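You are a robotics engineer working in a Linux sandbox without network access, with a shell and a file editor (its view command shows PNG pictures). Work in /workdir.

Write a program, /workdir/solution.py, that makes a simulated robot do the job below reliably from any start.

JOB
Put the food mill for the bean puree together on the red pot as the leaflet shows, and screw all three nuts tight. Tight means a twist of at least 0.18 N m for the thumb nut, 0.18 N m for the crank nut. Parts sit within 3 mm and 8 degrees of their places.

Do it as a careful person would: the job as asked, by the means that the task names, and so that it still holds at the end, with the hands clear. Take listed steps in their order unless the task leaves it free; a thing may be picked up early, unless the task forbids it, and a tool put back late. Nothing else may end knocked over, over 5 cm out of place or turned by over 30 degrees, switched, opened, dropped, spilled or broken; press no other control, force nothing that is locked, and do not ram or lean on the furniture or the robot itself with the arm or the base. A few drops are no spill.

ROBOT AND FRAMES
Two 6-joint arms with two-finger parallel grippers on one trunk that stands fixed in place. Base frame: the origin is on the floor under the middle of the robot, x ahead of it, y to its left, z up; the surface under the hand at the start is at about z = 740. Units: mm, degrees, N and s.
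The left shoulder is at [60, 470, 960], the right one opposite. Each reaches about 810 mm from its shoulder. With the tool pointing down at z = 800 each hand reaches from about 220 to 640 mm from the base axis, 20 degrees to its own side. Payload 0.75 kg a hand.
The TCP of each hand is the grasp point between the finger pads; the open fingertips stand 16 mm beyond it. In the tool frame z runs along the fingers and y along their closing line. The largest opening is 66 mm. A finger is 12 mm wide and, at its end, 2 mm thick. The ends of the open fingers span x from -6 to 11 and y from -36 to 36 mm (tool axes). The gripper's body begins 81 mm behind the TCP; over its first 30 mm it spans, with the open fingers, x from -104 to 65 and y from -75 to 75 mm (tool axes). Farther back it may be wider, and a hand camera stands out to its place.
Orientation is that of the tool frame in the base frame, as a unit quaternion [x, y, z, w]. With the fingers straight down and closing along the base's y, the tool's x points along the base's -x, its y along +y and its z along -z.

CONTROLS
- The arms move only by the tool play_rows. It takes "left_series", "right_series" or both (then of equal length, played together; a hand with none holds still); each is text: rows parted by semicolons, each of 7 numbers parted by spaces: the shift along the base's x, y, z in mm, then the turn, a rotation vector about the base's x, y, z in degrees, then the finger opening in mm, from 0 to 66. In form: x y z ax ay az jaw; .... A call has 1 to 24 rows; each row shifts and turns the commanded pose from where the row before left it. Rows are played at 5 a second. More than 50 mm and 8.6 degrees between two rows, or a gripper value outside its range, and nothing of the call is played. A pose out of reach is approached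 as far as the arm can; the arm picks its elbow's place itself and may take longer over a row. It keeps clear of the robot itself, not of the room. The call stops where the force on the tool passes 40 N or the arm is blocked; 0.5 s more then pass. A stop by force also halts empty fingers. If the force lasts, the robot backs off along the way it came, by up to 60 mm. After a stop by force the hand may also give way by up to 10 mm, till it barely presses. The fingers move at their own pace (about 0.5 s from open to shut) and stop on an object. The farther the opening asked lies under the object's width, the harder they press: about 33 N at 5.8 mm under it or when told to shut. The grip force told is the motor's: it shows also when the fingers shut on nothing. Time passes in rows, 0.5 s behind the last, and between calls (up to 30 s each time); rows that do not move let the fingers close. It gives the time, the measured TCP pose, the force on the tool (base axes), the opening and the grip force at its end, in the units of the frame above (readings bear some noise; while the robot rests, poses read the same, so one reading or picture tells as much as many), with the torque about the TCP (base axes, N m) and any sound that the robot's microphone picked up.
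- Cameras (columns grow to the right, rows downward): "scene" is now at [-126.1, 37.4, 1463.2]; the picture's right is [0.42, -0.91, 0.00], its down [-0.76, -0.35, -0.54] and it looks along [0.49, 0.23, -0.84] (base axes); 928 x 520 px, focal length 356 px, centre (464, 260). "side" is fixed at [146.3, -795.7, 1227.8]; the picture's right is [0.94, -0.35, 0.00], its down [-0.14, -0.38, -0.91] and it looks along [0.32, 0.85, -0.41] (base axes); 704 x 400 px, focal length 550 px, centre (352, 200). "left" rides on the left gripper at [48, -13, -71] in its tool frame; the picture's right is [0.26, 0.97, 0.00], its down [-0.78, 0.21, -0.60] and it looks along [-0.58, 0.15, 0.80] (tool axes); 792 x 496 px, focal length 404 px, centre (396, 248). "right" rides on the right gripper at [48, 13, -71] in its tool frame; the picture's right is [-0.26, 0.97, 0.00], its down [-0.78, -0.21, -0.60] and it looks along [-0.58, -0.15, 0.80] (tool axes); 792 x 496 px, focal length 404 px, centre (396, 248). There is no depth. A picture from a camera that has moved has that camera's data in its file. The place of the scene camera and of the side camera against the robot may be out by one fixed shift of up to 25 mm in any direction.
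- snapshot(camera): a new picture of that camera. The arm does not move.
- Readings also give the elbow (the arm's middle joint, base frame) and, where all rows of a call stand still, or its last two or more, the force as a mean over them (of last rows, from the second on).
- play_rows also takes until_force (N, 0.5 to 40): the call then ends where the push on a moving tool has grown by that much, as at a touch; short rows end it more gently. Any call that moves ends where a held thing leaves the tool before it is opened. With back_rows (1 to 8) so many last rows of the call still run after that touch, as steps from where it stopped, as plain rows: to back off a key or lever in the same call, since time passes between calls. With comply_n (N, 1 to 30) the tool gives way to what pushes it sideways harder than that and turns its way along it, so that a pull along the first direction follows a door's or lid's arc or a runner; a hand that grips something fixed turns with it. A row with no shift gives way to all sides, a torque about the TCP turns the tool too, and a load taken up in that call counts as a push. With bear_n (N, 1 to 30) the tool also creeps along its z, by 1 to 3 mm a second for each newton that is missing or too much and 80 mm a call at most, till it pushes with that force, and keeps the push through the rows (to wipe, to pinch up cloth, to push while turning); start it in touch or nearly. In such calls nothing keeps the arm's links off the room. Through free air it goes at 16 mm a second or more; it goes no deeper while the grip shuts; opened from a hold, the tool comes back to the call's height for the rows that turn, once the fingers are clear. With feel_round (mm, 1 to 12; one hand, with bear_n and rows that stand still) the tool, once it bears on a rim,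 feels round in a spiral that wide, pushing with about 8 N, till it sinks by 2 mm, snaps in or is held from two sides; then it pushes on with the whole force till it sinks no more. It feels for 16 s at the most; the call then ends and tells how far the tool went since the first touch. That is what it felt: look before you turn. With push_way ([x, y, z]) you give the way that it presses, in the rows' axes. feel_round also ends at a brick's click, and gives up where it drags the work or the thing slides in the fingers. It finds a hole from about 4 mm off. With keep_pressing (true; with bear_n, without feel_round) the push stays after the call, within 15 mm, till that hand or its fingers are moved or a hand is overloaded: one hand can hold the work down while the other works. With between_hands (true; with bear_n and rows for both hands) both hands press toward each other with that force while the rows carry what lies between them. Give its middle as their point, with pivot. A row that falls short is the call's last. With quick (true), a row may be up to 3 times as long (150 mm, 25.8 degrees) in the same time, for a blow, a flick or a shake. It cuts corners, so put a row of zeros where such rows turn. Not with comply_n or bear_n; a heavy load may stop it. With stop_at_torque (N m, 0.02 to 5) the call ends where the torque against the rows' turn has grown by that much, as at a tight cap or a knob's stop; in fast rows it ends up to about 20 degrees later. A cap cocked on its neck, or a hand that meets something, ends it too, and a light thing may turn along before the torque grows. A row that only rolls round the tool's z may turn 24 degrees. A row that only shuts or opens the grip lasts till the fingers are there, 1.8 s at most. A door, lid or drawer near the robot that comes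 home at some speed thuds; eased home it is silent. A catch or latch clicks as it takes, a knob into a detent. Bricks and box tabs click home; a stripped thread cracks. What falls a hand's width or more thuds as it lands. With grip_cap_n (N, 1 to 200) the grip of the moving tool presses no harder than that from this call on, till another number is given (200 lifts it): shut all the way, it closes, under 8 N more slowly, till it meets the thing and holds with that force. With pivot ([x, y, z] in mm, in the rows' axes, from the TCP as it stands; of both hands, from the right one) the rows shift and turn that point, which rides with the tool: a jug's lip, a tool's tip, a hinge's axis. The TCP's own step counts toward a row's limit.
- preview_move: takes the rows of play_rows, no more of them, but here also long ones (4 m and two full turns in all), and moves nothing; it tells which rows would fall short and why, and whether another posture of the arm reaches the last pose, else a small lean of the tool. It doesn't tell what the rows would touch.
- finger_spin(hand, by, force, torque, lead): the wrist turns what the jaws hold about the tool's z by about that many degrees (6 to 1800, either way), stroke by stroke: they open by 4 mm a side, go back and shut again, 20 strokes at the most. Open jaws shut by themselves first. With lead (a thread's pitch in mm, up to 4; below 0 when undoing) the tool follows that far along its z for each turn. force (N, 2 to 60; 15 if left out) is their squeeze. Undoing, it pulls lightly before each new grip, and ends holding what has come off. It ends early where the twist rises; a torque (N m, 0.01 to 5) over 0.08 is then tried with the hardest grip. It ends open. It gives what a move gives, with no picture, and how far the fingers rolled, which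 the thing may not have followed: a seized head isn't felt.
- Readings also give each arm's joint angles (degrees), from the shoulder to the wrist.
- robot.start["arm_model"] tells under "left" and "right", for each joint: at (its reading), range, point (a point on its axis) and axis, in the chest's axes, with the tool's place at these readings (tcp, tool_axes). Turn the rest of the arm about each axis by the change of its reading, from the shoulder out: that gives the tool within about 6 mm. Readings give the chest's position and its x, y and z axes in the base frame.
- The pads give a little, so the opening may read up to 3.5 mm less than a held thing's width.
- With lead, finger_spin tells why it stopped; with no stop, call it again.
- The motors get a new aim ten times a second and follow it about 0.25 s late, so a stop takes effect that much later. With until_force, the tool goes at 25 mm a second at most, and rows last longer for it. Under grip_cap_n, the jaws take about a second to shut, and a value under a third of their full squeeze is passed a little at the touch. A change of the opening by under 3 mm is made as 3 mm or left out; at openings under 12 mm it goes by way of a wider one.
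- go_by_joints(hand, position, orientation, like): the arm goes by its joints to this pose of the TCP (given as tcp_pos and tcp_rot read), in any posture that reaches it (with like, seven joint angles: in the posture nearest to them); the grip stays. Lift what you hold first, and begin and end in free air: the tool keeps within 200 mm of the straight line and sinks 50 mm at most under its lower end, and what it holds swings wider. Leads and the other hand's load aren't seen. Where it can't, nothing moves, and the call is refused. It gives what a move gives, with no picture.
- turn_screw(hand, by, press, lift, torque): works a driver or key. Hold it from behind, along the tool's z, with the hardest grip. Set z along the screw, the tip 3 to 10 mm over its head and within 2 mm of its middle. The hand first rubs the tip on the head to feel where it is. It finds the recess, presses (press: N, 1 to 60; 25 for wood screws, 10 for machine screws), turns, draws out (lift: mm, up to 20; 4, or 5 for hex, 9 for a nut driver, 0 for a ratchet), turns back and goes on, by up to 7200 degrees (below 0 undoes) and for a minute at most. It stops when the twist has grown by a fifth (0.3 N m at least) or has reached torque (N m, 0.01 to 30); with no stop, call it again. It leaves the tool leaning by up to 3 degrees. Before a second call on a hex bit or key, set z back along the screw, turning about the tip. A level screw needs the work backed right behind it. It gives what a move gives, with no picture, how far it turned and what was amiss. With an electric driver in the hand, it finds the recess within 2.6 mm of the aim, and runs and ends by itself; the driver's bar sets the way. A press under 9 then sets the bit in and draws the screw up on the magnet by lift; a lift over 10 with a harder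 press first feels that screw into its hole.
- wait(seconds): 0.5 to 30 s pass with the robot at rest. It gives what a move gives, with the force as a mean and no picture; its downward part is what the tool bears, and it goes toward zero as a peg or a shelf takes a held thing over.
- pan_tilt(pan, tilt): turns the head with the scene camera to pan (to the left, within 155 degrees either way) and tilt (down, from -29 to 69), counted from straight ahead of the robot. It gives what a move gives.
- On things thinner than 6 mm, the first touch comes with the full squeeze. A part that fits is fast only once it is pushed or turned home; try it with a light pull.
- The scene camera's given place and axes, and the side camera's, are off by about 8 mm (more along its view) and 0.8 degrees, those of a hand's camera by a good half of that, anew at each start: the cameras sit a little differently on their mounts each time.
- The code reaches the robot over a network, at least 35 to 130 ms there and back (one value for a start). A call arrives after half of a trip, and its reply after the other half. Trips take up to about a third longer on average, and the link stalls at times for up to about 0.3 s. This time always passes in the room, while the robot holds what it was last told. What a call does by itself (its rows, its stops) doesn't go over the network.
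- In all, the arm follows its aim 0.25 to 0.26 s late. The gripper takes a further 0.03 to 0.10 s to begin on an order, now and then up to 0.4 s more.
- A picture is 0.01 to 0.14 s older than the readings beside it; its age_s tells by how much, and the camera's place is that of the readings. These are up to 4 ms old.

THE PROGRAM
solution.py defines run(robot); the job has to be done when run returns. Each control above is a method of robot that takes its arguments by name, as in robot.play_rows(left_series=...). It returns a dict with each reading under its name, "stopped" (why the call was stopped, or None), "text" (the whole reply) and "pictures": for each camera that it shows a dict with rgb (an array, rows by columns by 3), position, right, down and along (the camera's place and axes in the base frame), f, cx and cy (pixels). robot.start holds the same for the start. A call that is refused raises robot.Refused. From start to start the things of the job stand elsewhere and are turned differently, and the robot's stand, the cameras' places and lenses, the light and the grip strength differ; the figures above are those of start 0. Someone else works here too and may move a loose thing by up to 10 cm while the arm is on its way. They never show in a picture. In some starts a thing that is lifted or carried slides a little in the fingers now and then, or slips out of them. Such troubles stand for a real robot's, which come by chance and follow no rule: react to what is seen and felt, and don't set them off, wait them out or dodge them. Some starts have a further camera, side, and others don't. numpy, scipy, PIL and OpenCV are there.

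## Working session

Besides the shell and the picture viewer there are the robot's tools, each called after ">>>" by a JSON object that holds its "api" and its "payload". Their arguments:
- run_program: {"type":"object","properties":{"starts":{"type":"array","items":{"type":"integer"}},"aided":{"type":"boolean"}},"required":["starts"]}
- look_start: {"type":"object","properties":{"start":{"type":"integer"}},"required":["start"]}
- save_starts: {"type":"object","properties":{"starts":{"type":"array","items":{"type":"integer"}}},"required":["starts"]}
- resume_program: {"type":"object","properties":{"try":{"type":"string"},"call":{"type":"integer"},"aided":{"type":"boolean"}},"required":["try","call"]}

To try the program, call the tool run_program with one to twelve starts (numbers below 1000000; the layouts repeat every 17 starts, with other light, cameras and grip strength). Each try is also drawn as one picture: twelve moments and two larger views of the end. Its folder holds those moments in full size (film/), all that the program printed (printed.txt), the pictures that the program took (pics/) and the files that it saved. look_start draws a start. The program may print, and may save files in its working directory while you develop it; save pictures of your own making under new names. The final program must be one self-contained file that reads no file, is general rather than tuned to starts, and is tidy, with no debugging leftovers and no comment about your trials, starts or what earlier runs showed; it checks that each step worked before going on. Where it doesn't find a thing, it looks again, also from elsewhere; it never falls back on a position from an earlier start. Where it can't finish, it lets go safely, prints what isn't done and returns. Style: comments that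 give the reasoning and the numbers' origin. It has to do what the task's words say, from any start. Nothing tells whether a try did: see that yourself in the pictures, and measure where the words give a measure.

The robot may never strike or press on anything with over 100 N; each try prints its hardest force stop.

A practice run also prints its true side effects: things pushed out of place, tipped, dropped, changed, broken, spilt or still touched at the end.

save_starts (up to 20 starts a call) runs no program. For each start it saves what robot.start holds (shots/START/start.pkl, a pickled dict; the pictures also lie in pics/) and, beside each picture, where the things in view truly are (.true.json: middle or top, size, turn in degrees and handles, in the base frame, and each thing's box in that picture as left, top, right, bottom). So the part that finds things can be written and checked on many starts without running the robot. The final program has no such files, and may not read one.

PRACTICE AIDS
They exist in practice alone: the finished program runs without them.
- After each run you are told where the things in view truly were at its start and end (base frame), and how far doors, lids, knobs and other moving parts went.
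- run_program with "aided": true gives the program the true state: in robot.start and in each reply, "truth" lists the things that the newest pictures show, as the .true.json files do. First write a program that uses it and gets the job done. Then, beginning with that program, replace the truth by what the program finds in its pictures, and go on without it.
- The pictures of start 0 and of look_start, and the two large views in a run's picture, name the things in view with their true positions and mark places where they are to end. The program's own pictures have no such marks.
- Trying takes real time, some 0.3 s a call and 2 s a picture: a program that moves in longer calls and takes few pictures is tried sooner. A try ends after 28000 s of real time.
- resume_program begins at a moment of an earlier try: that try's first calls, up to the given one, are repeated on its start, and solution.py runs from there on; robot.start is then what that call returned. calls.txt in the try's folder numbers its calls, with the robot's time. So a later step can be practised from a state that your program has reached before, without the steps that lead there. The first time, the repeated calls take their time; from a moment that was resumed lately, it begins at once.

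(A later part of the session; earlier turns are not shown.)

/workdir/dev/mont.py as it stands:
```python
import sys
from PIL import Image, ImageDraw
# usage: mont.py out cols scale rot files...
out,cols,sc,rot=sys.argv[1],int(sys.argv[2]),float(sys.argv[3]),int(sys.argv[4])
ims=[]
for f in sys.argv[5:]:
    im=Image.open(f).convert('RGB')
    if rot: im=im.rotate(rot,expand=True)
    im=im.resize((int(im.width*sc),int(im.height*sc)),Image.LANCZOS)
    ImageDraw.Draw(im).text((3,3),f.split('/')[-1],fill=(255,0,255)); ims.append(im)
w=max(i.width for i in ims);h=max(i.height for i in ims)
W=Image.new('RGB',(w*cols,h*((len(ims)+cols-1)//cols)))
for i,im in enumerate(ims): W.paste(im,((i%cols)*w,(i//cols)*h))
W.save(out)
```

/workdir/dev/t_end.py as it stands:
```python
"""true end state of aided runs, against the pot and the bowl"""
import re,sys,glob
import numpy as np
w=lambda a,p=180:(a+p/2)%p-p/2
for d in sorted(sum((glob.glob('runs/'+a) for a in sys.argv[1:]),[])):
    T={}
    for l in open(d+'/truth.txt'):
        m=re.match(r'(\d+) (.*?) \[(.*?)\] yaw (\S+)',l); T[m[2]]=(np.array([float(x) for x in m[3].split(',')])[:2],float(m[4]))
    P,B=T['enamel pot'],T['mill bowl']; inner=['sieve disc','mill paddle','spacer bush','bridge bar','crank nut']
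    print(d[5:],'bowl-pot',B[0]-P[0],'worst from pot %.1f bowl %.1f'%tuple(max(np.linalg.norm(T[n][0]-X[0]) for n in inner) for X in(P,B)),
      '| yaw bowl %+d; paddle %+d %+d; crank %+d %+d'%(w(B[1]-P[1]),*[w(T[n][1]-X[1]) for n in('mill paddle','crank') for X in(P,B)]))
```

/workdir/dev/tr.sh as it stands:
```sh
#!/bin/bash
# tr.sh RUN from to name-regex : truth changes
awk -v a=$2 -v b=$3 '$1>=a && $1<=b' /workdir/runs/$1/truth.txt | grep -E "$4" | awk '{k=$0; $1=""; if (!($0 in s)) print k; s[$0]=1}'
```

>>> {"api": "run_program", "payload": {"starts": [38,40,59,66], "aided": true}}

```text
start 38: the program ran to its end; ended at 125 s after 22 calls; force stops 0; side effects: none; picture: runs/029_start38/film.png
truly, at the start (base frame, mm): enamel pot middle [555.0, 130.0, 782.0], turned -87.0 degrees; mill bowl middle [601.0, 411.0, 790.0], turned 92.0 degrees; sieve disc middle [649.0, -291.0, 749.0], turned -25.0 degrees; mill paddle middle [624.0, -76.0, 792.0], turned -44.0 degrees; spacer bush middle [324.0, -215.0, 761.0], turned 157.0 degrees; bridge bar middle [390.0, 415.0, 745.0], turned -54.0 degrees; crank middle [383.0, 137.0, 763.0], turned -81.0 degrees; thumb nut middle [525.0, -267.0, 749.0], turned 120.0 degrees; thumb nut middle [346.0, -282.0, 749.0], turned -120.0 degrees; crank nut middle [500.0, -116.0, 751.0], turned -126.0 degrees
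truly, at the end (base frame, mm): enamel pot middle [555.0, 130.0, 782.0], turned -87.0 degrees; mill bowl middle [601.0, 411.0, 790.0], turned 92.0 degrees; sieve disc middle [649.0, -291.0, 749.0], turned -25.0 degrees; mill paddle middle [624.0, -76.0, 792.0], turned -44.0 degrees; spacer bush middle [324.0, -215.0, 761.0], turned 157.0 degrees; bridge bar middle [390.0, 415.0, 745.0], turned -54.0 degrees; crank middle [383.0, 137.0, 763.0], turned -81.0 degrees; thumb nut middle [525.0, -267.0, 749.0], turned 120.0 degrees; thumb nut middle [346.0, -282.0, 749.0], turned -120.0 degrees; crank nut middle [500.0, -116.0, 751.0], turned -126.0 degrees; rice pan middle [412.0, -614.0, 761.0], turned -90.0 degrees; pan rack middle [430.0, -804.0, 796.0], turned -90.0 degrees; bean pan middle [610.0, -598.0, 761.0], turned -90.0 degrees
missing []
leaflet [801.  28.] off 0; pot [569. 133.] off 33; bridge bar [399. 417.] off 26; crank [391. 170.] off 30; mill bowl [611. 419.] off 32; paddle [637. -72.] off 35; spacer bush [ 338. -214.] off 34; crank nut [ 514. -114.] off 33; thumb nut [ 362. -280.] off 35; thumb nut [ 536. -255.] off 34; sieve disc [ 646. -278.] off 25;

start 40: the program ran to its end; ended at 134 s after 20 calls; force stops 0; side effects: none; picture: runs/029_start40/film.png
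truly, at the start (base frame, mm): enamel pot middle [541.0, 115.0, 782.0], turned 0.0 degrees; mill bowl middle [562.0, 456.0, 790.0], turned 173.0 degrees; sieve disc middle [567.0, -338.0, 749.0], turned -131.0 degrees; mill paddle middle [558.0, -105.0, 792.0], turned -60.0 degrees; spacer bush middle [352.0, -413.0, 761.0], turned 47.0 degrees; bridge bar middle [345.0, 365.0, 745.0], turned 89.0 degrees; crank middle [291.0, 138.0, 763.0], turned 69.0 degrees; thumb nut middle [314.0, -166.0, 749.0], turned -137.0 degrees; thumb nut middle [417.0, -372.0, 749.0], turned -119.0 degrees; crank nut middle [346.0, -110.0, 751.0], turned -59.0 degrees; rice pan middle [362.0, -664.0, 761.0], turned -90.0 degrees; bean pan middle [560.0, -648.0, 761.0], turned -90.0 degrees
truly, at the end (base frame, mm): enamel pot middle [541.0, 115.0, 782.0], turned 0.0 degrees; mill bowl middle [562.0, 456.0, 790.0], turned 173.0 degrees; sieve disc middle [567.0, -338.0, 749.0], turned -131.0 degrees; mill paddle middle [558.0, -105.0, 792.0], turned -60.0 degrees; spacer bush middle [352.0, -413.0, 761.0], turned 47.0 degrees; bridge bar middle [345.0, 365.0, 745.0], turned 89.0 degrees; crank middle [291.0, 138.0, 763.0], turned 69.0 degrees; thumb nut middle [314.0, -166.0, 749.0], turned -137.0 degrees; thumb nut middle [417.0, -372.0, 749.0], turned -119.0 degrees; crank nut middle [346.0, -110.0, 751.0], turned -59.0 degrees; rice pan middle [362.0, -664.0, 761.0], turned -90.0 degrees; bean pan middle [560.0, -648.0, 761.0], turned -90.0 degrees; pan rack middle [380.0, -854.0, 796.0], turned -90.0 degrees
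missing []
leaflet [759.  57.] off 0; bridge bar [337. 375.] off 22; crank [269. 119.] off 23; crank nut [333. -95.] off 26; thumb nut [ 301. -151.] off 27; sieve disc [539. 452.] off 800; mill bowl [554. 450.] off 11; pot [531. 117.] off 15; paddle [547. -93.] off 23; thumb nut [ 404. -362.] off 21; spacer bush [ 362. -405.] off 28;

start 59: the program ran to its end; ended at 100 s after 22 calls; force stops 0; side effects: none; picture: runs/029_start59/film.png
truly, at the start (base frame, mm): enamel pot middle [591.0, 230.0, 782.0], turned -87.0 degrees; mill bowl middle [631.0, 531.0, 790.0], turned -100.0 degrees; sieve disc middle [661.0, -221.0, 749.0], turned -79.0 degrees; mill paddle middle [609.0, -14.0, 792.0], turned 176.0 degrees; spacer bush middle [426.0, -58.0, 761.0], turned 126.0 degrees; bridge bar middle [422.0, 335.0, 745.0], turned -94.0 degrees; crank middle [439.0, 22.0, 763.0], turned 113.0 degrees; thumb nut middle [506.0, -10.0, 749.0], turned -155.0 degrees; thumb nut middle [372.0, -26.0, 749.0], turned 32.0 degrees; crank nut middle [449.0, -264.0, 751.0], turned 0.0 degrees
truly, at the end (base frame, mm): enamel pot middle [591.0, 230.0, 782.0], turned -87.0 degrees; mill bowl middle [631.0, 531.0, 790.0], turned -100.0 degrees; sieve disc middle [661.0, -221.0, 749.0], turned -79.0 degrees; mill paddle middle [609.0, -14.0, 792.0], turned 176.0 degrees; spacer bush middle [426.0, -58.0, 761.0], turned 126.0 degrees; bridge bar middle [422.0, 335.0, 745.0], turned -94.0 degrees; crank middle [439.0, 22.0, 763.0], turned 113.0 degrees; thumb nut middle [506.0, -10.0, 749.0], turned -155.0 degrees; thumb nut middle [372.0, -26.0, 749.0], turned 32.0 degrees; crank nut middle [449.0, -264.0, 751.0], turned 0.0 degrees; rice pan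 middle [462.0, -514.0, 761.0], turned -90.0 degrees; pan rack middle [480.0, -704.0, 796.0], turned -90.0 degrees; bean pan middle [660.0, -498.0, 761.0], turned -90.0 degrees
missing []
leaflet [890. 321.] off 0; bridge bar [414. 324.] off 21; crank [421. -17.] off 35; spacer bush [393. -65.] off 36; thumb nut [341. -31.] off 33; thumb nut [475. -23.] off 38; pot [570. 216.] off 29; paddle [572. -28.] off 41; mill bowl [620. 510.] off 26; crank nut [ 412. -266.] off 36; sieve disc [ 657. -216.] off 7;

start 66: the program ran to its end; ended at 123 s after 22 calls; force stops 0; side effects: none; picture: runs/029_start66/film.png
truly, at the start (base frame, mm): enamel pot middle [525.0, 84.0, 782.0], turned -83.0 degrees; mill bowl middle [504.0, 410.0, 790.0], turned -96.0 degrees; sieve disc middle [575.0, -320.0, 749.0], turned -166.0 degrees; mill paddle middle [525.0, -123.0, 792.0], turned -28.0 degrees; spacer bush middle [370.0, -115.0, 761.0], turned 26.0 degrees; bridge bar middle [311.0, 361.0, 745.0], turned -89.0 degrees; crank middle [330.0, 65.0, 763.0], turned -43.0 degrees; thumb nut middle [376.0, -278.0, 749.0], turned -47.0 degrees; thumb nut middle [323.0, -378.0, 749.0], turned 74.0 degrees; crank nut middle [400.0, -185.0, 751.0], turned -2.0 degrees
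truly, at the end (base frame, mm): enamel pot middle [525.0, 84.0, 782.0], turned -83.0 degrees; mill bowl middle [504.0, 410.0, 790.0], turned -96.0 degrees; sieve disc middle [575.0, -320.0, 749.0], turned -166.0 degrees; mill paddle middle [525.0, -123.0, 792.0], turned -28.0 degrees; spacer bush middle [370.0, -115.0, 761.0], turned 26.0 degrees; bridge bar middle [311.0, 361.0, 745.0], turned -89.0 degrees; crank middle [330.0, 65.0, 763.0], turned -43.0 degrees; thumb nut middle [376.0, -278.0, 749.0], turned -47.0 degrees; thumb nut middle [323.0, -378.0, 749.0], turned 74.0 degrees; crank nut middle [400.0, -185.0, 751.0], turned -2.0 degrees; rice pan middle [362.0, -664.0, 761.0], turned -90.0 degrees; bean pan middle [560.0, -648.0, 761.0], turned -90.0 degrees; pan rack middle [380.0, -854.0, 796.0], turned -90.0 degrees
missing []
leaflet [782. 142.] off 0; pot [519.  83.] off 2; bridge bar [311. 362.] off 7; crank [301.  91.] off 4; spacer bush [ 361. -112.] off 4; mill bowl [502. 409.] off 7; paddle [ 518. -121.] off 0; crank nut [ 393. -182.] off 3; thumb nut [ 368. -273.] off 6; thumb nut [ 309. -388.] off 14; sieve disc [ 571. -344.] off 27;
```

```bash
cd /workdir && python build.py dev/hooks.py && Q=1 timeout 500 python dev/mock.py 3 2>&1 | tail -5
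```

```text
=== 3 calls 684 rows 3904 pics 171 cpu 125
site pot at [519. 189.] -84.0 to [472. 192.] -114.0 []
site pot at [472. 192.] -114.0 to [472. 192.] -114.0 []
fork 23.6 [444.1 128.2 891.6] [ 0.2  0.9 -0.3]
   !! hands close 1.6 (call 646)
```

>>> {"api": "run_program", "payload": {"starts": [68,69,70,71,72,73,74,75,76,77,78,79], "aided": true}}

```text
start 68: the program ran to its end; ended at 1738 s after 855 calls; force stops 0; side effects: none; picture: runs/030_start68/film.png
truly, at the start (base frame, mm): enamel pot middle [450.0, 134.0, 782.0], turned -87.0 degrees; mill bowl middle [434.0, 474.0, 790.0], turned -88.0 degrees; sieve disc middle [629.0, -232.0, 749.0], turned 69.0 degrees; mill paddle middle [357.0, -111.0, 792.0], turned 3.0 degrees; spacer bush middle [266.0, 57.0, 761.0], turned -135.0 degrees; bridge bar middle [231.0, 336.0, 745.0], turned -96.0 degrees; crank middle [347.0, -234.0, 763.0], turned -164.0 degrees; thumb nut middle [276.0, 127.0, 749.0], turned -32.0 degrees; thumb nut middle [259.0, -61.0, 749.0], turned 122.0 degrees; crank nut middle [463.0, -113.0, 751.0], turned -59.0 degrees; leaflet middle [739.0, 77.0, 873.0], turned -92.0 degrees
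truly, at the end (base frame, mm): enamel pot middle [448.0, 194.0, 782.0], turned -105.0 degrees; mill bowl middle [448.0, 194.0, 817.0], turned -105.0 degrees; sieve disc middle [448.0, 195.0, 779.0], turned 113.0 degrees; mill paddle middle [447.0, 194.0, 825.0], turned -108.0 degrees; spacer bush middle [448.0, 194.0, 824.0], turned -21.0 degrees; bridge bar middle [447.0, 195.0, 850.0], turned 75.0 degrees; crank middle [441.0, 162.0, 879.0], turned -101.0 degrees; thumb nut middle [478.0, 304.0, 864.0], turned -11.0 degrees; thumb nut middle [418.0, 85.0, 864.0], turned -13.0 degrees; crank nut middle [448.0, 194.0, 876.0], turned -132.0 degrees; rice pan middle [312.0, -614.0, 761.0], turned -90.0 degrees; bean pan middle [510.0, -598.0, 761.0], turned -90.0 degrees; pan rack middle [330.0, -804.0, 796.0], turned -90.0 degrees; small inner pot middle [560.0, -804.0, 810.0], turned -90.0 degrees
The mill is together, and its three nuts are tight.

start 69: the program ran to its end; ended at 1749 s after 875 calls; force stops 0; side effects: none; picture: runs/030_start69/film.png
truly, at the start (base frame, mm): enamel pot middle [386.0, 275.0, 782.0], turned -92.0 degrees; mill bowl middle [500.0, 660.0, 790.0], turned -94.0 degrees; sieve disc middle [647.0, -141.0, 749.0], turned -116.0 degrees; mill paddle middle [380.0, 93.0, 792.0], turned -81.0 degrees; spacer bush middle [418.0, -7.0, 761.0], turned 57.0 degrees; bridge bar middle [298.0, 515.0, 745.0], turned 57.0 degrees; crank middle [242.0, 109.0, 763.0], turned 97.0 degrees; thumb nut middle [256.0, 3.0, 749.0], turned 168.0 degrees; thumb nut middle [404.0, -86.0, 749.0], turned -4.0 degrees; crank nut middle [524.0, -145.0, 751.0], turned -169.0 degrees; leaflet middle [693.0, 178.0, 873.0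], turned -80.0 degrees
truly, at the end (base frame, mm): enamel pot middle [305.0, 256.0, 782.0], turned -96.0 degrees; mill bowl middle [306.0, 257.0, 817.0], turned -99.0 degrees; sieve disc middle [305.0, 256.0, 779.0], turned -36.0 degrees; mill paddle middle [305.0, 256.0, 825.0], turned -101.0 degrees; spacer bush middle [305.0, 255.0, 824.0], turned 31.0 degrees; bridge bar middle [305.0, 256.0, 850.0], turned -99.0 degrees; crank middle [303.0, 222.0, 879.0], turned -94.0 degrees; thumb nut middle [323.0, 369.0, 864.0], turned 58.0 degrees; thumb nut middle [288.0, 146.0, 864.0], turned 120.0 degrees; crank nut middle [305.0, 255.0, 876.0], turned -99.0 degrees; rice pan middle [312.0, -464.0, 761.0], turned -90.0 degrees; pan rack middle [330.0, -654.0, 796.0], turned -90.0 degrees; bean pan middle [510.0, -448.0, 761.0], turned -90.0 degrees; small inner pot middle [560.0, -654.0, 810.0], turned -90.0 degrees
The mill is together, and its three nuts are tight.

start 70: the program ran to its end; ended at 1871 s after 911 calls; force stops 0; side effects: none; picture: runs/030_start70/film.png
truly, at the start (base frame, mm): enamel pot middle [491.0, 64.0, 782.0], turned -89.0 degrees; mill bowl middle [542.0, 361.0, 790.0], turned -92.0 degrees; sieve disc middle [427.0, -387.0, 749.0], turned 148.0 degrees; mill paddle middle [556.0, -179.0, 792.0], turned -172.0 degrees; spacer bush middle [435.0, -149.0, 761.0], turned 113.0 degrees; bridge bar middle [392.0, 315.0, 745.0], turned -93.0 degrees; crank middle [298.0, 151.0, 763.0], turned 171.0 degrees; thumb nut middle [312.0, -47.0, 749.0], turned 158.0 degrees; thumb nut middle [286.0, -106.0, 749.0], turned -38.0 degrees; crank nut middle [368.0, -134.0, 751.0], turned 102.0 degrees; leaflet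 middle [806.0, 99.0, 873.0], turned -91.0 degrees
truly, at the end (base frame, mm): enamel pot middle [385.0, 162.0, 782.0], turned -89.0 degrees; mill bowl middle [385.0, 162.0, 817.0], turned -89.0 degrees; sieve disc middle [385.0, 162.0, 779.0], turned -179.0 degrees; mill paddle middle [385.0, 162.0, 825.0], turned -94.0 degrees; spacer bush middle [385.0, 161.0, 824.0], turned -26.0 degrees; bridge bar middle [385.0, 163.0, 850.0], turned 91.0 degrees; crank middle [387.0, 128.0, 879.0], turned -87.0 degrees; thumb nut middle [383.0, 275.0, 864.0], turned 98.0 degrees; thumb nut middle [388.0, 49.0, 864.0], turned 115.0 degrees; crank nut middle [385.0, 162.0, 876.0], turned 159.0 degrees; rice pan middle [362.0, -664.0, 761.0], turned -90.0 degrees; bean pan middle [560.0, -648.0, 761.0], turned -90.0 degrees; pan rack middle [380.0, -854.0, 796.0], turned -90.0 degrees
The mill is together, and its three nuts are tight.

start 71: the program ran to its end; ended at 1797 s after 904 calls; force stops 0; side effects: none; picture: runs/030_start71/film.png
truly, at the start (base frame, mm): enamel pot middle [519.0, 189.0, 782.0], turned -84.0 degrees; mill bowl middle [535.0, 492.0, 790.0], turned 85.0 degrees; sieve disc middle [594.0, -218.0, 749.0], turned 172.0 degrees; mill paddle middle [561.0, -39.0, 792.0], turned -124.0 degrees; spacer bush middle [351.0, -222.0, 761.0], turned 14.0 degrees; bridge bar middle [333.0, 455.0, 745.0], turned 89.0 degrees; crank middle [312.0, 162.0, 763.0], turned -108.0 degrees; thumb nut middle [368.0, -73.0, 749.0], turned 4.0 degrees; thumb nut middle [425.0, -224.0, 749.0], turned -80.0 degrees; crank nut middle [449.0, -60.0, 751.0], turned 164.0 degrees
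truly, at the end (base frame, mm): enamel pot middle [471.0, 196.0, 782.0], turned -110.0 degrees; mill bowl middle [471.0, 196.0, 817.0], turned 69.0 degrees; sieve disc middle [471.0, 197.0, 779.0], turned -102.0 degrees; mill paddle middle [470.0, 196.0, 825.0], turned -115.0 degrees; spacer bush middle [471.0, 196.0, 824.0], turned 90.0 degrees; bridge bar middle [471.0, 197.0, 850.0], turned 69.0 degrees; crank middle [460.0, 165.0, 879.0], turned -108.0 degrees; thumb nut middle [511.0, 301.0, 864.0], turned -60.0 degrees; thumb nut middle [431.0, 90.0, 864.0], turned 111.0 degrees; crank nut middle [471.0, 196.0, 876.0], turned -154.0 degrees; rice pan middle [362.0, -564.0, 761.0], turned -90.0 degrees; pan rack middle [380.0, -754.0, 796.0], turned -90.0 degrees; bean pan middle [560.0, -548.0, 761.0], turned -90.0 degrees; small inner pot middle [610.0, -754.0, 810.0], turned -90.0 degrees
The mill is together, and its three nuts are tight.

start 72: the program ran to its end; ended at 2128 s after 1064 calls; force stops 0; side effects: none; picture: runs/030_start72/film.png
truly, at the start (base frame, mm): enamel pot middle [555.0, 130.0, 782.0], turned -87.0 degrees; mill bowl middle [601.0, 411.0, 790.0], turned 92.0 degrees; sieve disc middle [649.0, -291.0, 749.0], turned -25.0 degrees; mill paddle middle [624.0, -76.0, 792.0], turned -44.0 degrees; spacer bush middle [323.0, -215.0, 761.0], turned 157.0 degrees; bridge bar middle [390.0, 415.0, 745.0], turned -54.0 degrees; crank middle [383.0, 137.0, 763.0], turned -81.0 degrees; thumb nut middle [525.0, -267.0, 749.0], turned 120.0 degrees; thumb nut middle [346.0, -282.0, 749.0], turned -120.0 degrees; crank nut middle [500.0, -116.0, 751.0], turned -126.0 degrees
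truly, at the end (base frame, mm): enamel pot middle [377.0, 170.0, 782.0], turned -89.0 degrees; mill bowl middle [377.0, 168.0, 817.0], turned 93.0 degrees; sieve disc middle [378.0, 167.0, 779.0], turned 41.0 degrees; mill paddle middle [378.0, 167.0, 825.0], turned -86.0 degrees; spacer bush middle [378.0, 167.0, 824.0], turned 114.0 degrees; bridge bar middle [377.0, 168.0, 850.0], turned 93.0 degrees; crank middle [380.0, 134.0, 879.0], turned -86.0 degrees; thumb nut middle [383.0, 55.0, 864.0], turned -57.0 degrees; thumb nut middle [370.0, 281.0, 864.0], turned -119.0 degrees; crank nut middle [420.0, 387.0, 751.0], turned 131.0 degrees; rice pan middle [412.0, -614.0, 761.0], turned -90.0 degrees; pan rack middle [430.0, -804.0, 796.0], turned -90.0 degrees; bean pan middle [610.0, -598.0, 761.0], turned -90.0 degrees
Trouble with the crank nut: the left arm was stopped: stopped in row 10 (left hand): the held thing left the tool; the commanded pose is now the measured one.
Trouble with the crank nut: the crank nut does not go on to its seat.
Trouble with the crank nut: the crank nut does not go on to its seat.
Trouble with the crank nut: the crank nut does not go on to its seat.
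Trouble with the crank nut: the crank nut does not go on to its seat.
Trouble with the crank nut: the crank nut does not go on to its seat.
Not done: crank nut, setting crank and bowl square.

start 73: the program ran to its end; ended at 1835 s after 938 calls; force stops 0; side effects: none; picture: runs/030_start73/film.png
truly, at the start (base frame, mm): enamel pot middle [516.0, 2.0, 782.0], turned -108.0 degrees; mill bowl middle [651.0, 342.0, 790.0], turned -9.0 degrees; sieve disc middle [584.0, -313.0, 749.0], turned -107.0 degrees; mill paddle middle [329.0, -381.0, 792.0], turned -99.0 degrees; spacer bush middle [313.0, -158.0, 761.0], turned 113.0 degrees; bridge bar middle [370.0, 286.0, 745.0], turned -96.0 degrees; crank middle [267.0, 50.0, 763.0], turned 119.0 degrees; thumb nut middle [426.0, -349.0, 749.0], turned 112.0 degrees; thumb nut middle [319.0, -237.0, 749.0], turned -37.0 degrees; crank nut middle [440.0, -171.0, 751.0], turned -50.0 degrees
truly, at the end (base frame, mm): enamel pot middle [419.0, 143.0, 782.0], turned -111.0 degrees; mill bowl middle [418.0, 144.0, 817.0], turned -111.0 degrees; sieve disc middle [419.0, 143.0, 779.0], turned 25.0 degrees; mill paddle middle [419.0, 142.0, 825.0], turned -113.0 degrees; spacer bush middle [419.0, 142.0, 824.0], turned 86.0 degrees; bridge bar middle [418.0, 143.0, 850.0], turned -110.0 degrees; crank middle [410.0, 110.0, 879.0], turned -106.0 degrees; thumb nut middle [378.0, 38.0, 864.0], turned -56.0 degrees; thumb nut middle [458.0, 250.0, 864.0], turned -89.0 degrees; crank nut middle [419.0, 142.0, 876.0], turned 75.0 degrees; rice pan middle [362.0, -764.0, 761.0], turned -90.0 degrees; bean pan middle [560.0, -748.0, 761.0], turned -90.0 degrees
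The mill is together, and its three nuts are tight.

start 74: the program ran to its end; ended at 1685 s after 845 calls; force stops 0; side effects: none; picture: runs/030_start74/film.png
truly, at the start (base frame, mm): enamel pot middle [541.0, 115.0, 782.0], turned 0.0 degrees; mill bowl middle [562.0, 456.0, 790.0], turned 173.0 degrees; sieve disc middle [567.0, -338.0, 749.0], turned -131.0 degrees; mill paddle middle [558.0, -105.0, 792.0], turned -60.0 degrees; spacer bush middle [352.0, -413.0, 761.0], turned 47.0 degrees; bridge bar middle [345.0, 365.0, 745.0], turned 89.0 degrees; crank middle [291.0, 138.0, 763.0], turned 69.0 degrees; thumb nut middle [314.0, -166.0, 749.0], turned -137.0 degrees; thumb nut middle [417.0, -372.0, 749.0], turned -119.0 degrees; crank nut middle [346.0, -110.0, 751.0], turned -59.0 degrees; rice pan middle [362.0, -664.0, 761.0], turned -90.0 degrees; leaflet middle [776.0, 70.0, 873.0], turned -88.0 degrees; bean pan middle [560.0, -648.0, 761.0], turned -90.0 degrees
truly, at the end (base frame, mm): enamel pot middle [440.0, 133.0, 782.0], turned 40.0 degrees; mill bowl middle [439.0, 132.0, 817.0], turned -139.0 degrees; sieve disc middle [440.0, 132.0, 779.0], turned 14.0 degrees; mill paddle middle [440.0, 132.0, 825.0], turned -143.0 degrees; spacer bush middle [440.0, 131.0, 824.0], turned -69.0 degrees; bridge bar middle [440.0, 132.0, 850.0], turned -139.0 degrees; crank middle [416.0, 108.0, 879.0], turned -136.0 degrees; thumb nut middle [353.0, 59.0, 864.0], turned 172.0 degrees; thumb nut middle [525.0, 206.0, 864.0], turned 57.0 degrees; crank nut middle [440.0, 131.0, 876.0], turned -38.0 degrees; rice pan middle [362.0, -664.0, 761.0], turned -90.0 degrees; bean pan middle [560.0, -648.0, 761.0],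 turned -90.0 degrees; pan rack middle [380.0, -854.0, 796.0], turned -90.0 degrees
The mill is together, and its three nuts are tight.

start 75: the program ran to its end; ended at 1738 s after 908 calls; force stops 0; side effects: none; picture: runs/030_start75/film.png
truly, at the start (base frame, mm): enamel pot middle [422.0, 83.0, 782.0], turned -88.0 degrees; mill bowl middle [463.0, 405.0, 790.0], turned -99.0 degrees; sieve disc middle [289.0, -367.0, 749.0], turned -91.0 degrees; mill paddle middle [560.0, -98.0, 792.0], turned -87.0 degrees; spacer bush middle [539.0, -268.0, 761.0], turned 104.0 degrees; bridge bar middle [268.0, 360.0, 745.0], turned 113.0 degrees; crank middle [294.0, -100.0, 763.0], turned 57.0 degrees; thumb nut middle [250.0, 72.0, 749.0], turned -1.0 degrees; thumb nut middle [450.0, -231.0, 749.0], turned -2.0 degrees; crank nut middle [579.0, -211.0, 751.0], turned 136.0 degrees
truly, at the end (base frame, mm): enamel pot middle [436.0, 147.0, 782.0], turned -124.0 degrees; mill bowl middle [435.0, 148.0, 817.0], turned -124.0 degrees; sieve disc middle [436.0, 147.0, 779.0], turned -91.0 degrees; mill paddle middle [436.0, 147.0, 825.0], turned -128.0 degrees; spacer bush middle [435.0, 146.0, 824.0], turned -49.0 degrees; bridge bar middle [436.0, 148.0, 850.0], turned -124.0 degrees; crank middle [419.0, 118.0, 879.0], turned -120.0 degrees; thumb nut middle [499.0, 241.0, 864.0], turned 4.0 degrees; thumb nut middle [372.0, 54.0, 864.0], turned 114.0 degrees; crank nut middle [436.0, 146.0, 876.0], turned -27.0 degrees; rice pan middle [312.0, -664.0, 761.0], turned -90.0 degrees; bean pan middle [510.0, -648.0, 761.0], turned -90.0 degrees; pan rack middle [330.0, -854.0, 796.0], turned -90.0 degrees
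Trouble with the paddle: the right arm was stopped: stopped in row 9 (right hand): the held thing left the tool; the commanded pose is now the measured one.
The mill is together, and its three nuts are tight.

start 76: the program ran to its end; ended at 1971 s after 995 calls; force stops 0; side effects: none; picture: runs/030_start76/film.png
truly, at the start (base frame, mm): enamel pot middle [591.0, 230.0, 782.0], turned -87.0 degrees; mill bowl middle [631.0, 531.0, 790.0], turned -101.0 degrees; sieve disc middle [661.0, -221.0, 749.0], turned -79.0 degrees; mill paddle middle [609.0, -14.0, 792.0], turned 176.0 degrees; spacer bush middle [426.0, -59.0, 761.0], turned 126.0 degrees; bridge bar middle [422.0, 334.0, 745.0], turned -94.0 degrees; crank middle [439.0, 22.0, 763.0], turned 113.0 degrees; thumb nut middle [506.0, -10.0, 749.0], turned -155.0 degrees; thumb nut middle [372.0, -26.0, 749.0], turned 32.0 degrees; crank nut middle [449.0, -265.0, 751.0], turned 0.0 degrees
truly, at the end (base frame, mm): enamel pot middle [394.0, 210.0, 782.0], turned -80.0 degrees; mill bowl middle [393.0, 211.0, 817.0], turned -81.0 degrees; sieve disc middle [394.0, 210.0, 779.0], turned 50.0 degrees; mill paddle middle [394.0, 209.0, 825.0], turned -84.0 degrees; spacer bush middle [394.0, 209.0, 824.0], turned 177.0 degrees; bridge bar middle [394.0, 210.0, 850.0], turned 99.0 degrees; crank middle [402.0, 177.0, 879.0], turned -77.0 degrees; thumb nut middle [411.0, 99.0, 864.0], turned -149.0 degrees; thumb nut middle [375.0, 322.0, 864.0], turned 14.0 degrees; crank nut middle [394.0, 209.0, 876.0], turned 162.0 degrees; rice pan middle [462.0, -514.0, 761.0], turned -90.0 degrees; pan rack middle [480.0, -704.0, 796.0], turned -90.0 degrees; bean pan middle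 [660.0, -498.0, 761.0], turned -90.0 degrees
The mill is together, and its three nuts are tight.

start 77: the program ran to its end; ended at 1465 s after 793 calls; force stops 0; side effects: none; picture: runs/030_start77/film.png
truly, at the start (base frame, mm): enamel pot middle [457.0, 260.0, 782.0], turned -81.0 degrees; mill bowl middle [479.0, 578.0, 790.0], turned -96.0 degrees; sieve disc middle [463.0, -131.0, 749.0], turned -153.0 degrees; mill paddle middle [263.0, -229.0, 792.0], turned -138.0 degrees; spacer bush middle [597.0, -37.0, 761.0], turned 63.0 degrees; bridge bar middle [271.0, 548.0, 745.0], turned 100.0 degrees; crank middle [395.0, 58.0, 763.0], turned 146.0 degrees; thumb nut middle [278.0, 72.0, 749.0], turned -92.0 degrees; thumb nut middle [289.0, 8.0, 749.0], turned 93.0 degrees; crank nut middle [279.0, -60.0, 751.0], turned -77.0 degrees; leaflet middle [732.0, 331.0, 873.0], turned -87.0 degrees
truly, at the end (base frame, mm): enamel pot middle [447.0, 191.0, 782.0], turned -82.0 degrees; mill bowl middle [447.0, 193.0, 817.0], turned -82.0 degrees; sieve disc middle [448.0, 193.0, 779.0], turned 167.0 degrees; mill paddle middle [447.0, 192.0, 825.0], turned -85.0 degrees; spacer bush middle [448.0, 192.0, 824.0], turned -39.0 degrees; bridge bar middle [448.0, 192.0, 850.0], turned 99.0 degrees; crank middle [454.0, 159.0, 879.0], turned -78.0 degrees; thumb nut middle [431.0, 305.0, 864.0], turned -99.0 degrees; thumb nut middle [463.0, 81.0, 864.0], turned -93.0 degrees; crank nut middle [447.0, 191.0, 876.0], turned -58.0 degrees; rice pan middle [312.0, -514.0, 761.0], turned -90.0 degrees; pan rack middle [330.0, -704.0, 796.0], turned -90.0 degrees; bean pan middle [510.0, -498.0, 761.0], turned -90.0 degrees;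 small inner pot middle [560.0, -704.0, 810.0], turned -90.0 degrees
The mill is together, and its three nuts are tight.

start 78: the program ran to its end; ended at 1683 s after 853 calls; force stops 0; side effects: none; picture: runs/030_start78/film.png
truly, at the start (base frame, mm): enamel pot middle [474.0, 146.0, 782.0], turned -88.0 degrees; mill bowl middle [527.0, 467.0, 790.0], turned 77.0 degrees; sieve disc middle [505.0, -246.0, 749.0], turned 89.0 degrees; mill paddle middle [589.0, -96.0, 792.0], turned 115.0 degrees; spacer bush middle [283.0, 29.0, 761.0], turned 75.0 degrees; bridge bar middle [327.0, 400.0, 745.0], turned 81.0 degrees; crank middle [353.0, -163.0, 763.0], turned -138.0 degrees; thumb nut middle [432.0, -79.0, 749.0], turned -121.0 degrees; thumb nut middle [402.0, -334.0, 749.0], turned -9.0 degrees; crank nut middle [404.0, -25.0, 751.0], turned -151.0 degrees
truly, at the end (base frame, mm): enamel pot middle [414.0, 196.0, 782.0], turned -88.0 degrees; mill bowl middle [414.0, 195.0, 817.0], turned 92.0 degrees; sieve disc middle [414.0, 194.0, 779.0], turned 179.0 degrees; mill paddle middle [414.0, 193.0, 825.0], turned -93.0 degrees; spacer bush middle [414.0, 193.0, 824.0], turned 115.0 degrees; bridge bar middle [415.0, 194.0, 850.0], turned -88.0 degrees; crank middle [417.0, 160.0, 879.0], turned -86.0 degrees; thumb nut middle [410.0, 308.0, 864.0], turned 163.0 degrees; thumb nut middle [418.0, 82.0, 864.0], turned -144.0 degrees; crank nut middle [414.0, 193.0, 876.0], turned -59.0 degrees; rice pan middle [362.0, -614.0, 761.0], turned -90.0 degrees; bean pan middle [560.0, -598.0, 761.0], turned -90.0 degrees; pan rack middle [380.0, -804.0, 796.0], turned -90.0 degrees
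The mill is together, and its three nuts are tight.

start 79: the program ran to its end; ended at 1817 s after 918 calls; force stops 0; side effects: none; picture: runs/030_start79/film.png
truly, at the start (base frame, mm): enamel pot middle [551.0, 195.0, 782.0], turned -86.0 degrees; mill bowl middle [561.0, 525.0, 790.0], turned 66.0 degrees; sieve disc middle [508.0, -265.0, 749.0], turned -77.0 degrees; mill paddle middle [495.0, -16.0, 792.0], turned -24.0 degrees; spacer bush middle [326.0, 217.0, 761.0], turned 105.0 degrees; bridge bar middle [332.0, 397.0, 745.0], turned 84.0 degrees; crank middle [368.0, -84.0, 763.0], turned 100.0 degrees; thumb nut middle [358.0, -204.0, 749.0], turned 92.0 degrees; thumb nut middle [387.0, 42.0, 749.0], turned -108.0 degrees; crank nut middle [537.0, -141.0, 751.0], turned -121.0 degrees
truly, at the end (base frame, mm): enamel pot middle [484.0, 207.0, 782.0], turned -117.0 degrees; mill bowl middle [484.0, 207.0, 817.0], turned 63.0 degrees; sieve disc middle [485.0, 207.0, 779.0], turned -14.0 degrees; mill paddle middle [484.0, 206.0, 825.0], turned -122.0 degrees; spacer bush middle [484.0, 206.0, 824.0], turned 60.0 degrees; bridge bar middle [484.0, 206.0, 850.0], turned 63.0 degrees; crank middle [470.0, 175.0, 879.0], turned -115.0 degrees; thumb nut middle [432.0, 106.0, 864.0], turned -85.0 degrees; thumb nut middle [535.0, 308.0, 864.0], turned 122.0 degrees; crank nut middle [484.0, 206.0, 876.0], turned 2.0 degrees; rice pan middle [412.0, -564.0, 761.0], turned -90.0 degrees; pan rack middle [430.0, -754.0, 796.0], turned -90.0 degrees; bean pan middle [610.0, -548.0, 761.0], turned -90.0 degrees
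The mill is together, and its three nuts are tight.
```

```bash
cd /workdir; python dev/t_end.py '030*'; grep -n "checkpoint 8" runs/030_start72/notes.txt; awk '/checkpoint 8_/{f=1} f' runs/030_start72/notes.txt | grep -v "in hand was" | head -90 | cut -c1-170
```

```text
030_start68 bowl-pot [0. 0.] worst from pot 1.4 bowl 1.4 | yaw bowl +0; paddle -3 -3; crank +4 +4
030_start69 bowl-pot [1. 1.] worst from pot 1.0 bowl 2.2 | yaw bowl -3; paddle -5 -2; crank +2 +5
030_start70 bowl-pot [0. 0.] worst from pot 1.0 bowl 1.0 | yaw bowl +0; paddle -5 -5; crank +2 +2
030_start71 bowl-pot [0. 0.] worst from pot 1.0 bowl 1.0 | yaw bowl -1; paddle -5 -4; crank +2 +3
030_start72 bowl-pot [ 0. -2.] worst from pot 221.2 bowl 223.2 | yaw bowl +2; paddle +3 +1; crank +3 +1
030_start73 bowl-pot [-1.  1.] worst from pot 1.0 bowl 2.2 | yaw bowl +0; paddle -2 -2; crank +5 +5
030_start74 bowl-pot [-1. -1.] worst from pot 2.0 bowl 1.4 | yaw bowl +1; paddle -3 -4; crank +4 +3
030_start75 bowl-pot [-1.  1.] worst from pot 1.4 bowl 2.2 | yaw bowl +0; paddle -4 -4; crank +4 +4
030_start76 bowl-pot [-1.  1.] worst from pot 1.0 bowl 2.2 | yaw bowl -1; paddle -4 -3; crank +3 +4
030_start77 bowl-pot [0. 2.] worst from pot 2.2 bowl 2.0 | yaw bowl +0; paddle -3 -3; crank +4 +4
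030_start78 bowl-pot [ 0. -1.] worst from pot 3.0 bowl 2.0 | yaw bowl +0; paddle -5 -5; crank +2 +2
030_start79 bowl-pot [0. 0.] worst from pot 1.0 bowl 1.0 | yaw bowl +0; paddle -5 -5; crank +2 +2
227:[602 1198s] === checkpoint 8_0 call 602 cpu 142
[602 1198s] === checkpoint 8_0 call 602 cpu 142
[604 1201s] seen [True, True, True, None, None, True]
[604 1201s] bowl askew -6.31
[613 1216s] gripped mill bowl 1.9 [ 0.34 -0.    1.2 ]
[618 1225s] dragged [ 0.06 -0.98 -0.11  0.12  0.27 -0.77]
[622 1230s] seen [True, True, True, None, None, True]
[622 1230s] bowl askew 1.79
[626 1242s] plan crank ('left', 0, 0, 0, False)
[637 1259s] gripped crank 23.2 [1.78 0.   1.5 ]
[641 1266s] seen [True, None, True, None, None, None]
[643 1269s] seen [True, None, True, None, None, None]
[645 1271s] seen [True, None, True, None, None, None]
[648 1277s] lined up [ 1.05  1.19 16.83  0.38 -0.22 -0.05]
[649 1279s] pushed to 8 [ 0.83  0.88  8.4   0.22 -0.06 -0.04]
[649 1279s] pushed to 8 [ 0.83  0.88  8.4   0.22 -0.06 -0.04]
[650 1281s] pushed to -3.0 [ 0.62  1.1   4.06  0.31 -0.14  0.05]
[651 1285s] pushed to -3.0 [ 0.95  1.36  1.04  0.31 -0.62 -0.03]
[652 1285s] inserted [ 0.21  1.4   2.59  0.16  1.9  -0.15]
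[657 1292s] seen [True, True, True, None, None, True]
[657 1292s] placed crank [0.33 0.56 0.04] 0.31 -0.13
[657 1292s] === checkpoint 9_0 call 657 cpu 150
[659 1295s] seen [True, True, True, None, None, True, True]
[659 1295s] crank askew -0.34
[659 1295s] fork 19.87 [379.75  95.88 892.48] [-0.03  0.94 -0.34]
[659 1295s] rolls 44.54 (-166.0, -20.464606817693806)
[663 1309s] plan crank nut ('right', 30, 10, 0, array([296., -32.]))
[672 1325s] gripped crank nut 27.0 [ 0.21 -0.   -0.29]
[679 1340s] set down -0.81
[687 1357s] plan crank nut ('left', 180, 0, 0, False)
[697 1374s] gripped crank nut 26.2 [2.53 0.   4.16]
[698 1377s] STOPPED stopped in row 10 (left hand): the held thing left the tool; the commanded pose is now the measured one
[698 1377s] TROUBLE the left arm was stopped: stopped in row 10 (left hand): the held thing left the tool; the commanded pose is now the measured one
[706 1389s] found crank nut worth 0.22 [315.04  67.81 742.24] -0.0 None
[708 1395s] seen [True, True, True, None, None, True, True]
[708 1395s] === checkpoint 9_1 call 708 cpu 162
[710 1398s] seen [True, True, True, None, None, True, True]
[710 1398s] crank askew -0.23
[710 1398s] fork 20.05 [379.62  95.74 892.44] [-0.03  0.94 -0.34]
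[710 1398s] rolls 44.42 (-166.0, -20.583606385488963)
[715 1422s] plan crank nut ('left', 60, 48, 0, array([422., 374.]))
[718 1437s]   moved crank nut 0.63 0.77 [-1.41 -1.99  1.61 -0.04  0.2   0.  ]
[723 1445s] gripped crank nut 26.2 [-0.25  0.    0.27]
[725 1448s]   moved crank nut 0.7 0.86 [ 2.75  4.34 -0.92  3.67 -1.35 -0.12]
[731 1465s] set down 0.04
[738 1481s] plan crank nut ('left', 285, 0, 0, False)
[741 1487s]   moved crank nut 0.62 0.77 [-0.36  0.55  2.29  0.37  0.11  0.  ]
[746 1495s] gripped crank nut 26.2 [ 0.58  0.   -0.8 ]
[750 1502s] seen [True, True, True, None, False, None, True]
[752 1504s] seen [True, None, True, None, False, None, True]
[754 1507s] seen [True, None, True, None, False, None, True]
[754 1507s] lined up [-0.26  0.31 18.21  0.42 -0.22  0.37]
[755 1510s] pushed to 3.3 [-2.53  2.45 13.07  0.17  0.96 -0.14]
[756 1514s] pushed to 3.3 [-3.62  3.63 12.75  0.62  1.49 -0.32]
[758 1518s] inserted [-2.32  2.72 13.12 -0.25  1.44 -0.41]
[760 1520s] seen [True, None, True, None, False, None, True]
[763 1525s] lined up [ 0.04 -0.24 19.76  0.32 -0.12  0.14]
[764 1528s] pushed to 3.3 [-0.57  0.82 13.24  0.54  0.28  0.3 ]
[765 1532s] pushed to 3.3 [-1.88  2.39 13.02  0.49  1.1   0.29]
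[767 1536s] inserted [-1.5   3.24 12.81 -0.19  1.36  0.21]
[769 1537s] seen [True, None, True, None, False, None, True]
[771 1542s] lined up [ 0.44 -0.24 19.65  0.08 -0.23 -0.24]
[772 1545s] pushed to 3.3 [-3.61  1.91 13.21  0.74  0.45 -0.07]
[773 1549s] pushed to 3.3 [-4.38  3.18 13.19  0.71  0.86 -0.23]
[775 1552s] inserted [-4.82  3.73 12.64  0.71  1.17  0.04]
[777 1554s] seen [True, None, True, None, False, None, True]
[780 1561s] lined up [ 0.3  -0.3  16.33  0.26  0.59  0.21]
[781 1563s] pushed to 3.3 [-1.48  2.47 12.6   0.63  0.78  0.21]
[782 1567s] pushed to 3.3 [-3.71  4.36 12.28  0.88  0.76 -0.11]
[784 1571s] inserted [-3.83  4.93 12.19  0.78  0.96  0.2 ]
[784 1571s] TROUBLE the crank nut does not go on to its seat
[790 1584s] set down -0.62
[799 1601s] seen [True, True, True, None, None, True, True]
[799 1601s] === checkpoint 9_2 call 799 cpu 194
[801 1604s] seen [True, True, True, None, None, True, True]
[801 1604s] crank askew 0.53
[801 1604s] fork 20.97 [381.15  96.18 892.31] [-0.05  0.94 -0.34]
[801 1604s] rolls 43.13 (-166.0, -21.868620980240138)
[805 1615s] plan crank nut ('left', 285, 0, 0, False)
[814 1630s] gripped crank nut 26.2 [0.7  0.   1.67]
[818 1637s] seen [True, True, True, None, False, None, True]
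[820 1639s] seen [True, None, True, None, False, None, True]
[822 1642s] seen [True, None, True, None, False, None, True]
[823 1644s] lined up [ 0.02 -0.34 17.09  0.2   0.11 -0.02]
[824 1647s] pushed to 3.3 [-1.31  0.95 14.48  0.21  1.03  0.05]
[825 1650s] pushed to 3.3 [-2.87  2.01 14.58  0.39  1.32 -0.28]
[827 1654s] inserted [-3.18  2.32 14.51  1.42  1.45 -0.25]
[829 1656s] seen [True, None, True, None, False, None, True]
[832 1662s] lined up [-0.67 -1.05 17.33 -0.13 -0.16 -0.03]
[833 1665s] pushed to 3.3 [-3.12  0.19 14.21  0.69  1.22  0.11]
[834 1668s] pushed to 3.3 [-4.1   1.56 14.69  0.8   1.42  0.02]
```

```bash
cd /workdir && dev/tr.sh 030_start72 690 760 'crank nut' | cut -c1-100; ls runs/030_start72/fit_07[0-5]*; python dev/mont.py /tmp/a.png 3 0.4 0 runs/030_start72/fit_0715.jpg runs/030_start72/fit_0725.jpg runs/030_start72/fit_0738.jpg runs/030_start72/fit_0741.jpg runs/030_start72/fit_0754.jpg runs/030_start72/fit_0758.jpg
```

```text
690 crank nut [295.0, -31.0, 751.0] yaw -14.0 tilt 0 [740.0, 762.0]
697 crank nut [295.0, -31.0, 751.0] yaw -13.0 tilt 0 [740.0, 762.0]
698 crank nut [314.0, 70.0, 751.0] yaw -7.0 tilt 180 [740.0, 762.0]
723 crank nut [313.0, 70.0, 751.0] yaw -8.0 tilt 179 [740.0, 762.0]
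724 crank nut [313.0, 70.0, 934.0] yaw -8.0 tilt 179 [923.0, 946.0]
726 crank nut [411.0, 271.0, 938.0] yaw -156.0 tilt 98 [922.0, 953.0]
727 crank nut [427.0, 378.0, 934.0] yaw 125.0 tilt 177 [922.0, 946.0]
728 crank nut [427.0, 378.0, 772.0] yaw 125.0 tilt 177 [760.0, 784.0]
730 crank nut [426.0, 379.0, 757.0] yaw 125.0 tilt 177 [745.0, 769.0]
731 crank nut [427.0, 378.0, 751.0] yaw 125.0 tilt 177 [740.0, 763.0]
732 crank nut [425.0, 386.0, 751.0] yaw 123.0 tilt 180 [740.0, 762.0]
746 crank nut [423.0, 387.0, 751.0] yaw 124.0 tilt 180 [740.0, 762.0]
747 crank nut [423.0, 388.0, 932.0] yaw 124.0 tilt 179 [921.0, 943.0]
749 crank nut [379.0, 140.0, 933.0] yaw 158.0 tilt 178 [921.0, 944.0]
751 crank nut [378.0, 169.0, 924.0] yaw 158.0 tilt 178 [913.0, 936.0]
753 crank nut [378.0, 167.0, 892.0] yaw 158.0 tilt 177 [881.0, 904.0]
755 crank nut [379.0, 165.0, 888.0] yaw 160.0 tilt 173 [875.0, 901.0]
756 crank nut [380.0, 164.0, 888.0] yaw 161.0 tilt 173 [875.0, 901.0]
757 crank nut [379.0, 164.0, 888.0] yaw 161.0 tilt 173 [875.0, 901.0]
759 crank nut [376.0, 167.0, 892.0] yaw 161.0 tilt 172 [879.0, 905.0]
runs/030_start72/fit_0706.jpg
runs/030_start72/fit_0708.jpg
runs/030_start72/fit_0710.jpg
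runs/030_start72/fit_0715.jpg
runs/030_start72/fit_0718.jpg
runs/030_start72/fit_0721.jpg
runs/030_start72/fit_0725.jpg
runs/030_start72/fit_0729.jpg
runs/030_start72/fit_0738.jpg
runs/030_start72/fit_0741.jpg
runs/030_start72/fit_0744.jpg
runs/030_start72/fit_0748.jpg
runs/030_start72/fit_0750.jpg
runs/030_start72/fit_0752.jpg
runs/030_start72/fit_0754.jpg
runs/030_start72/fit_0758.jpg
```

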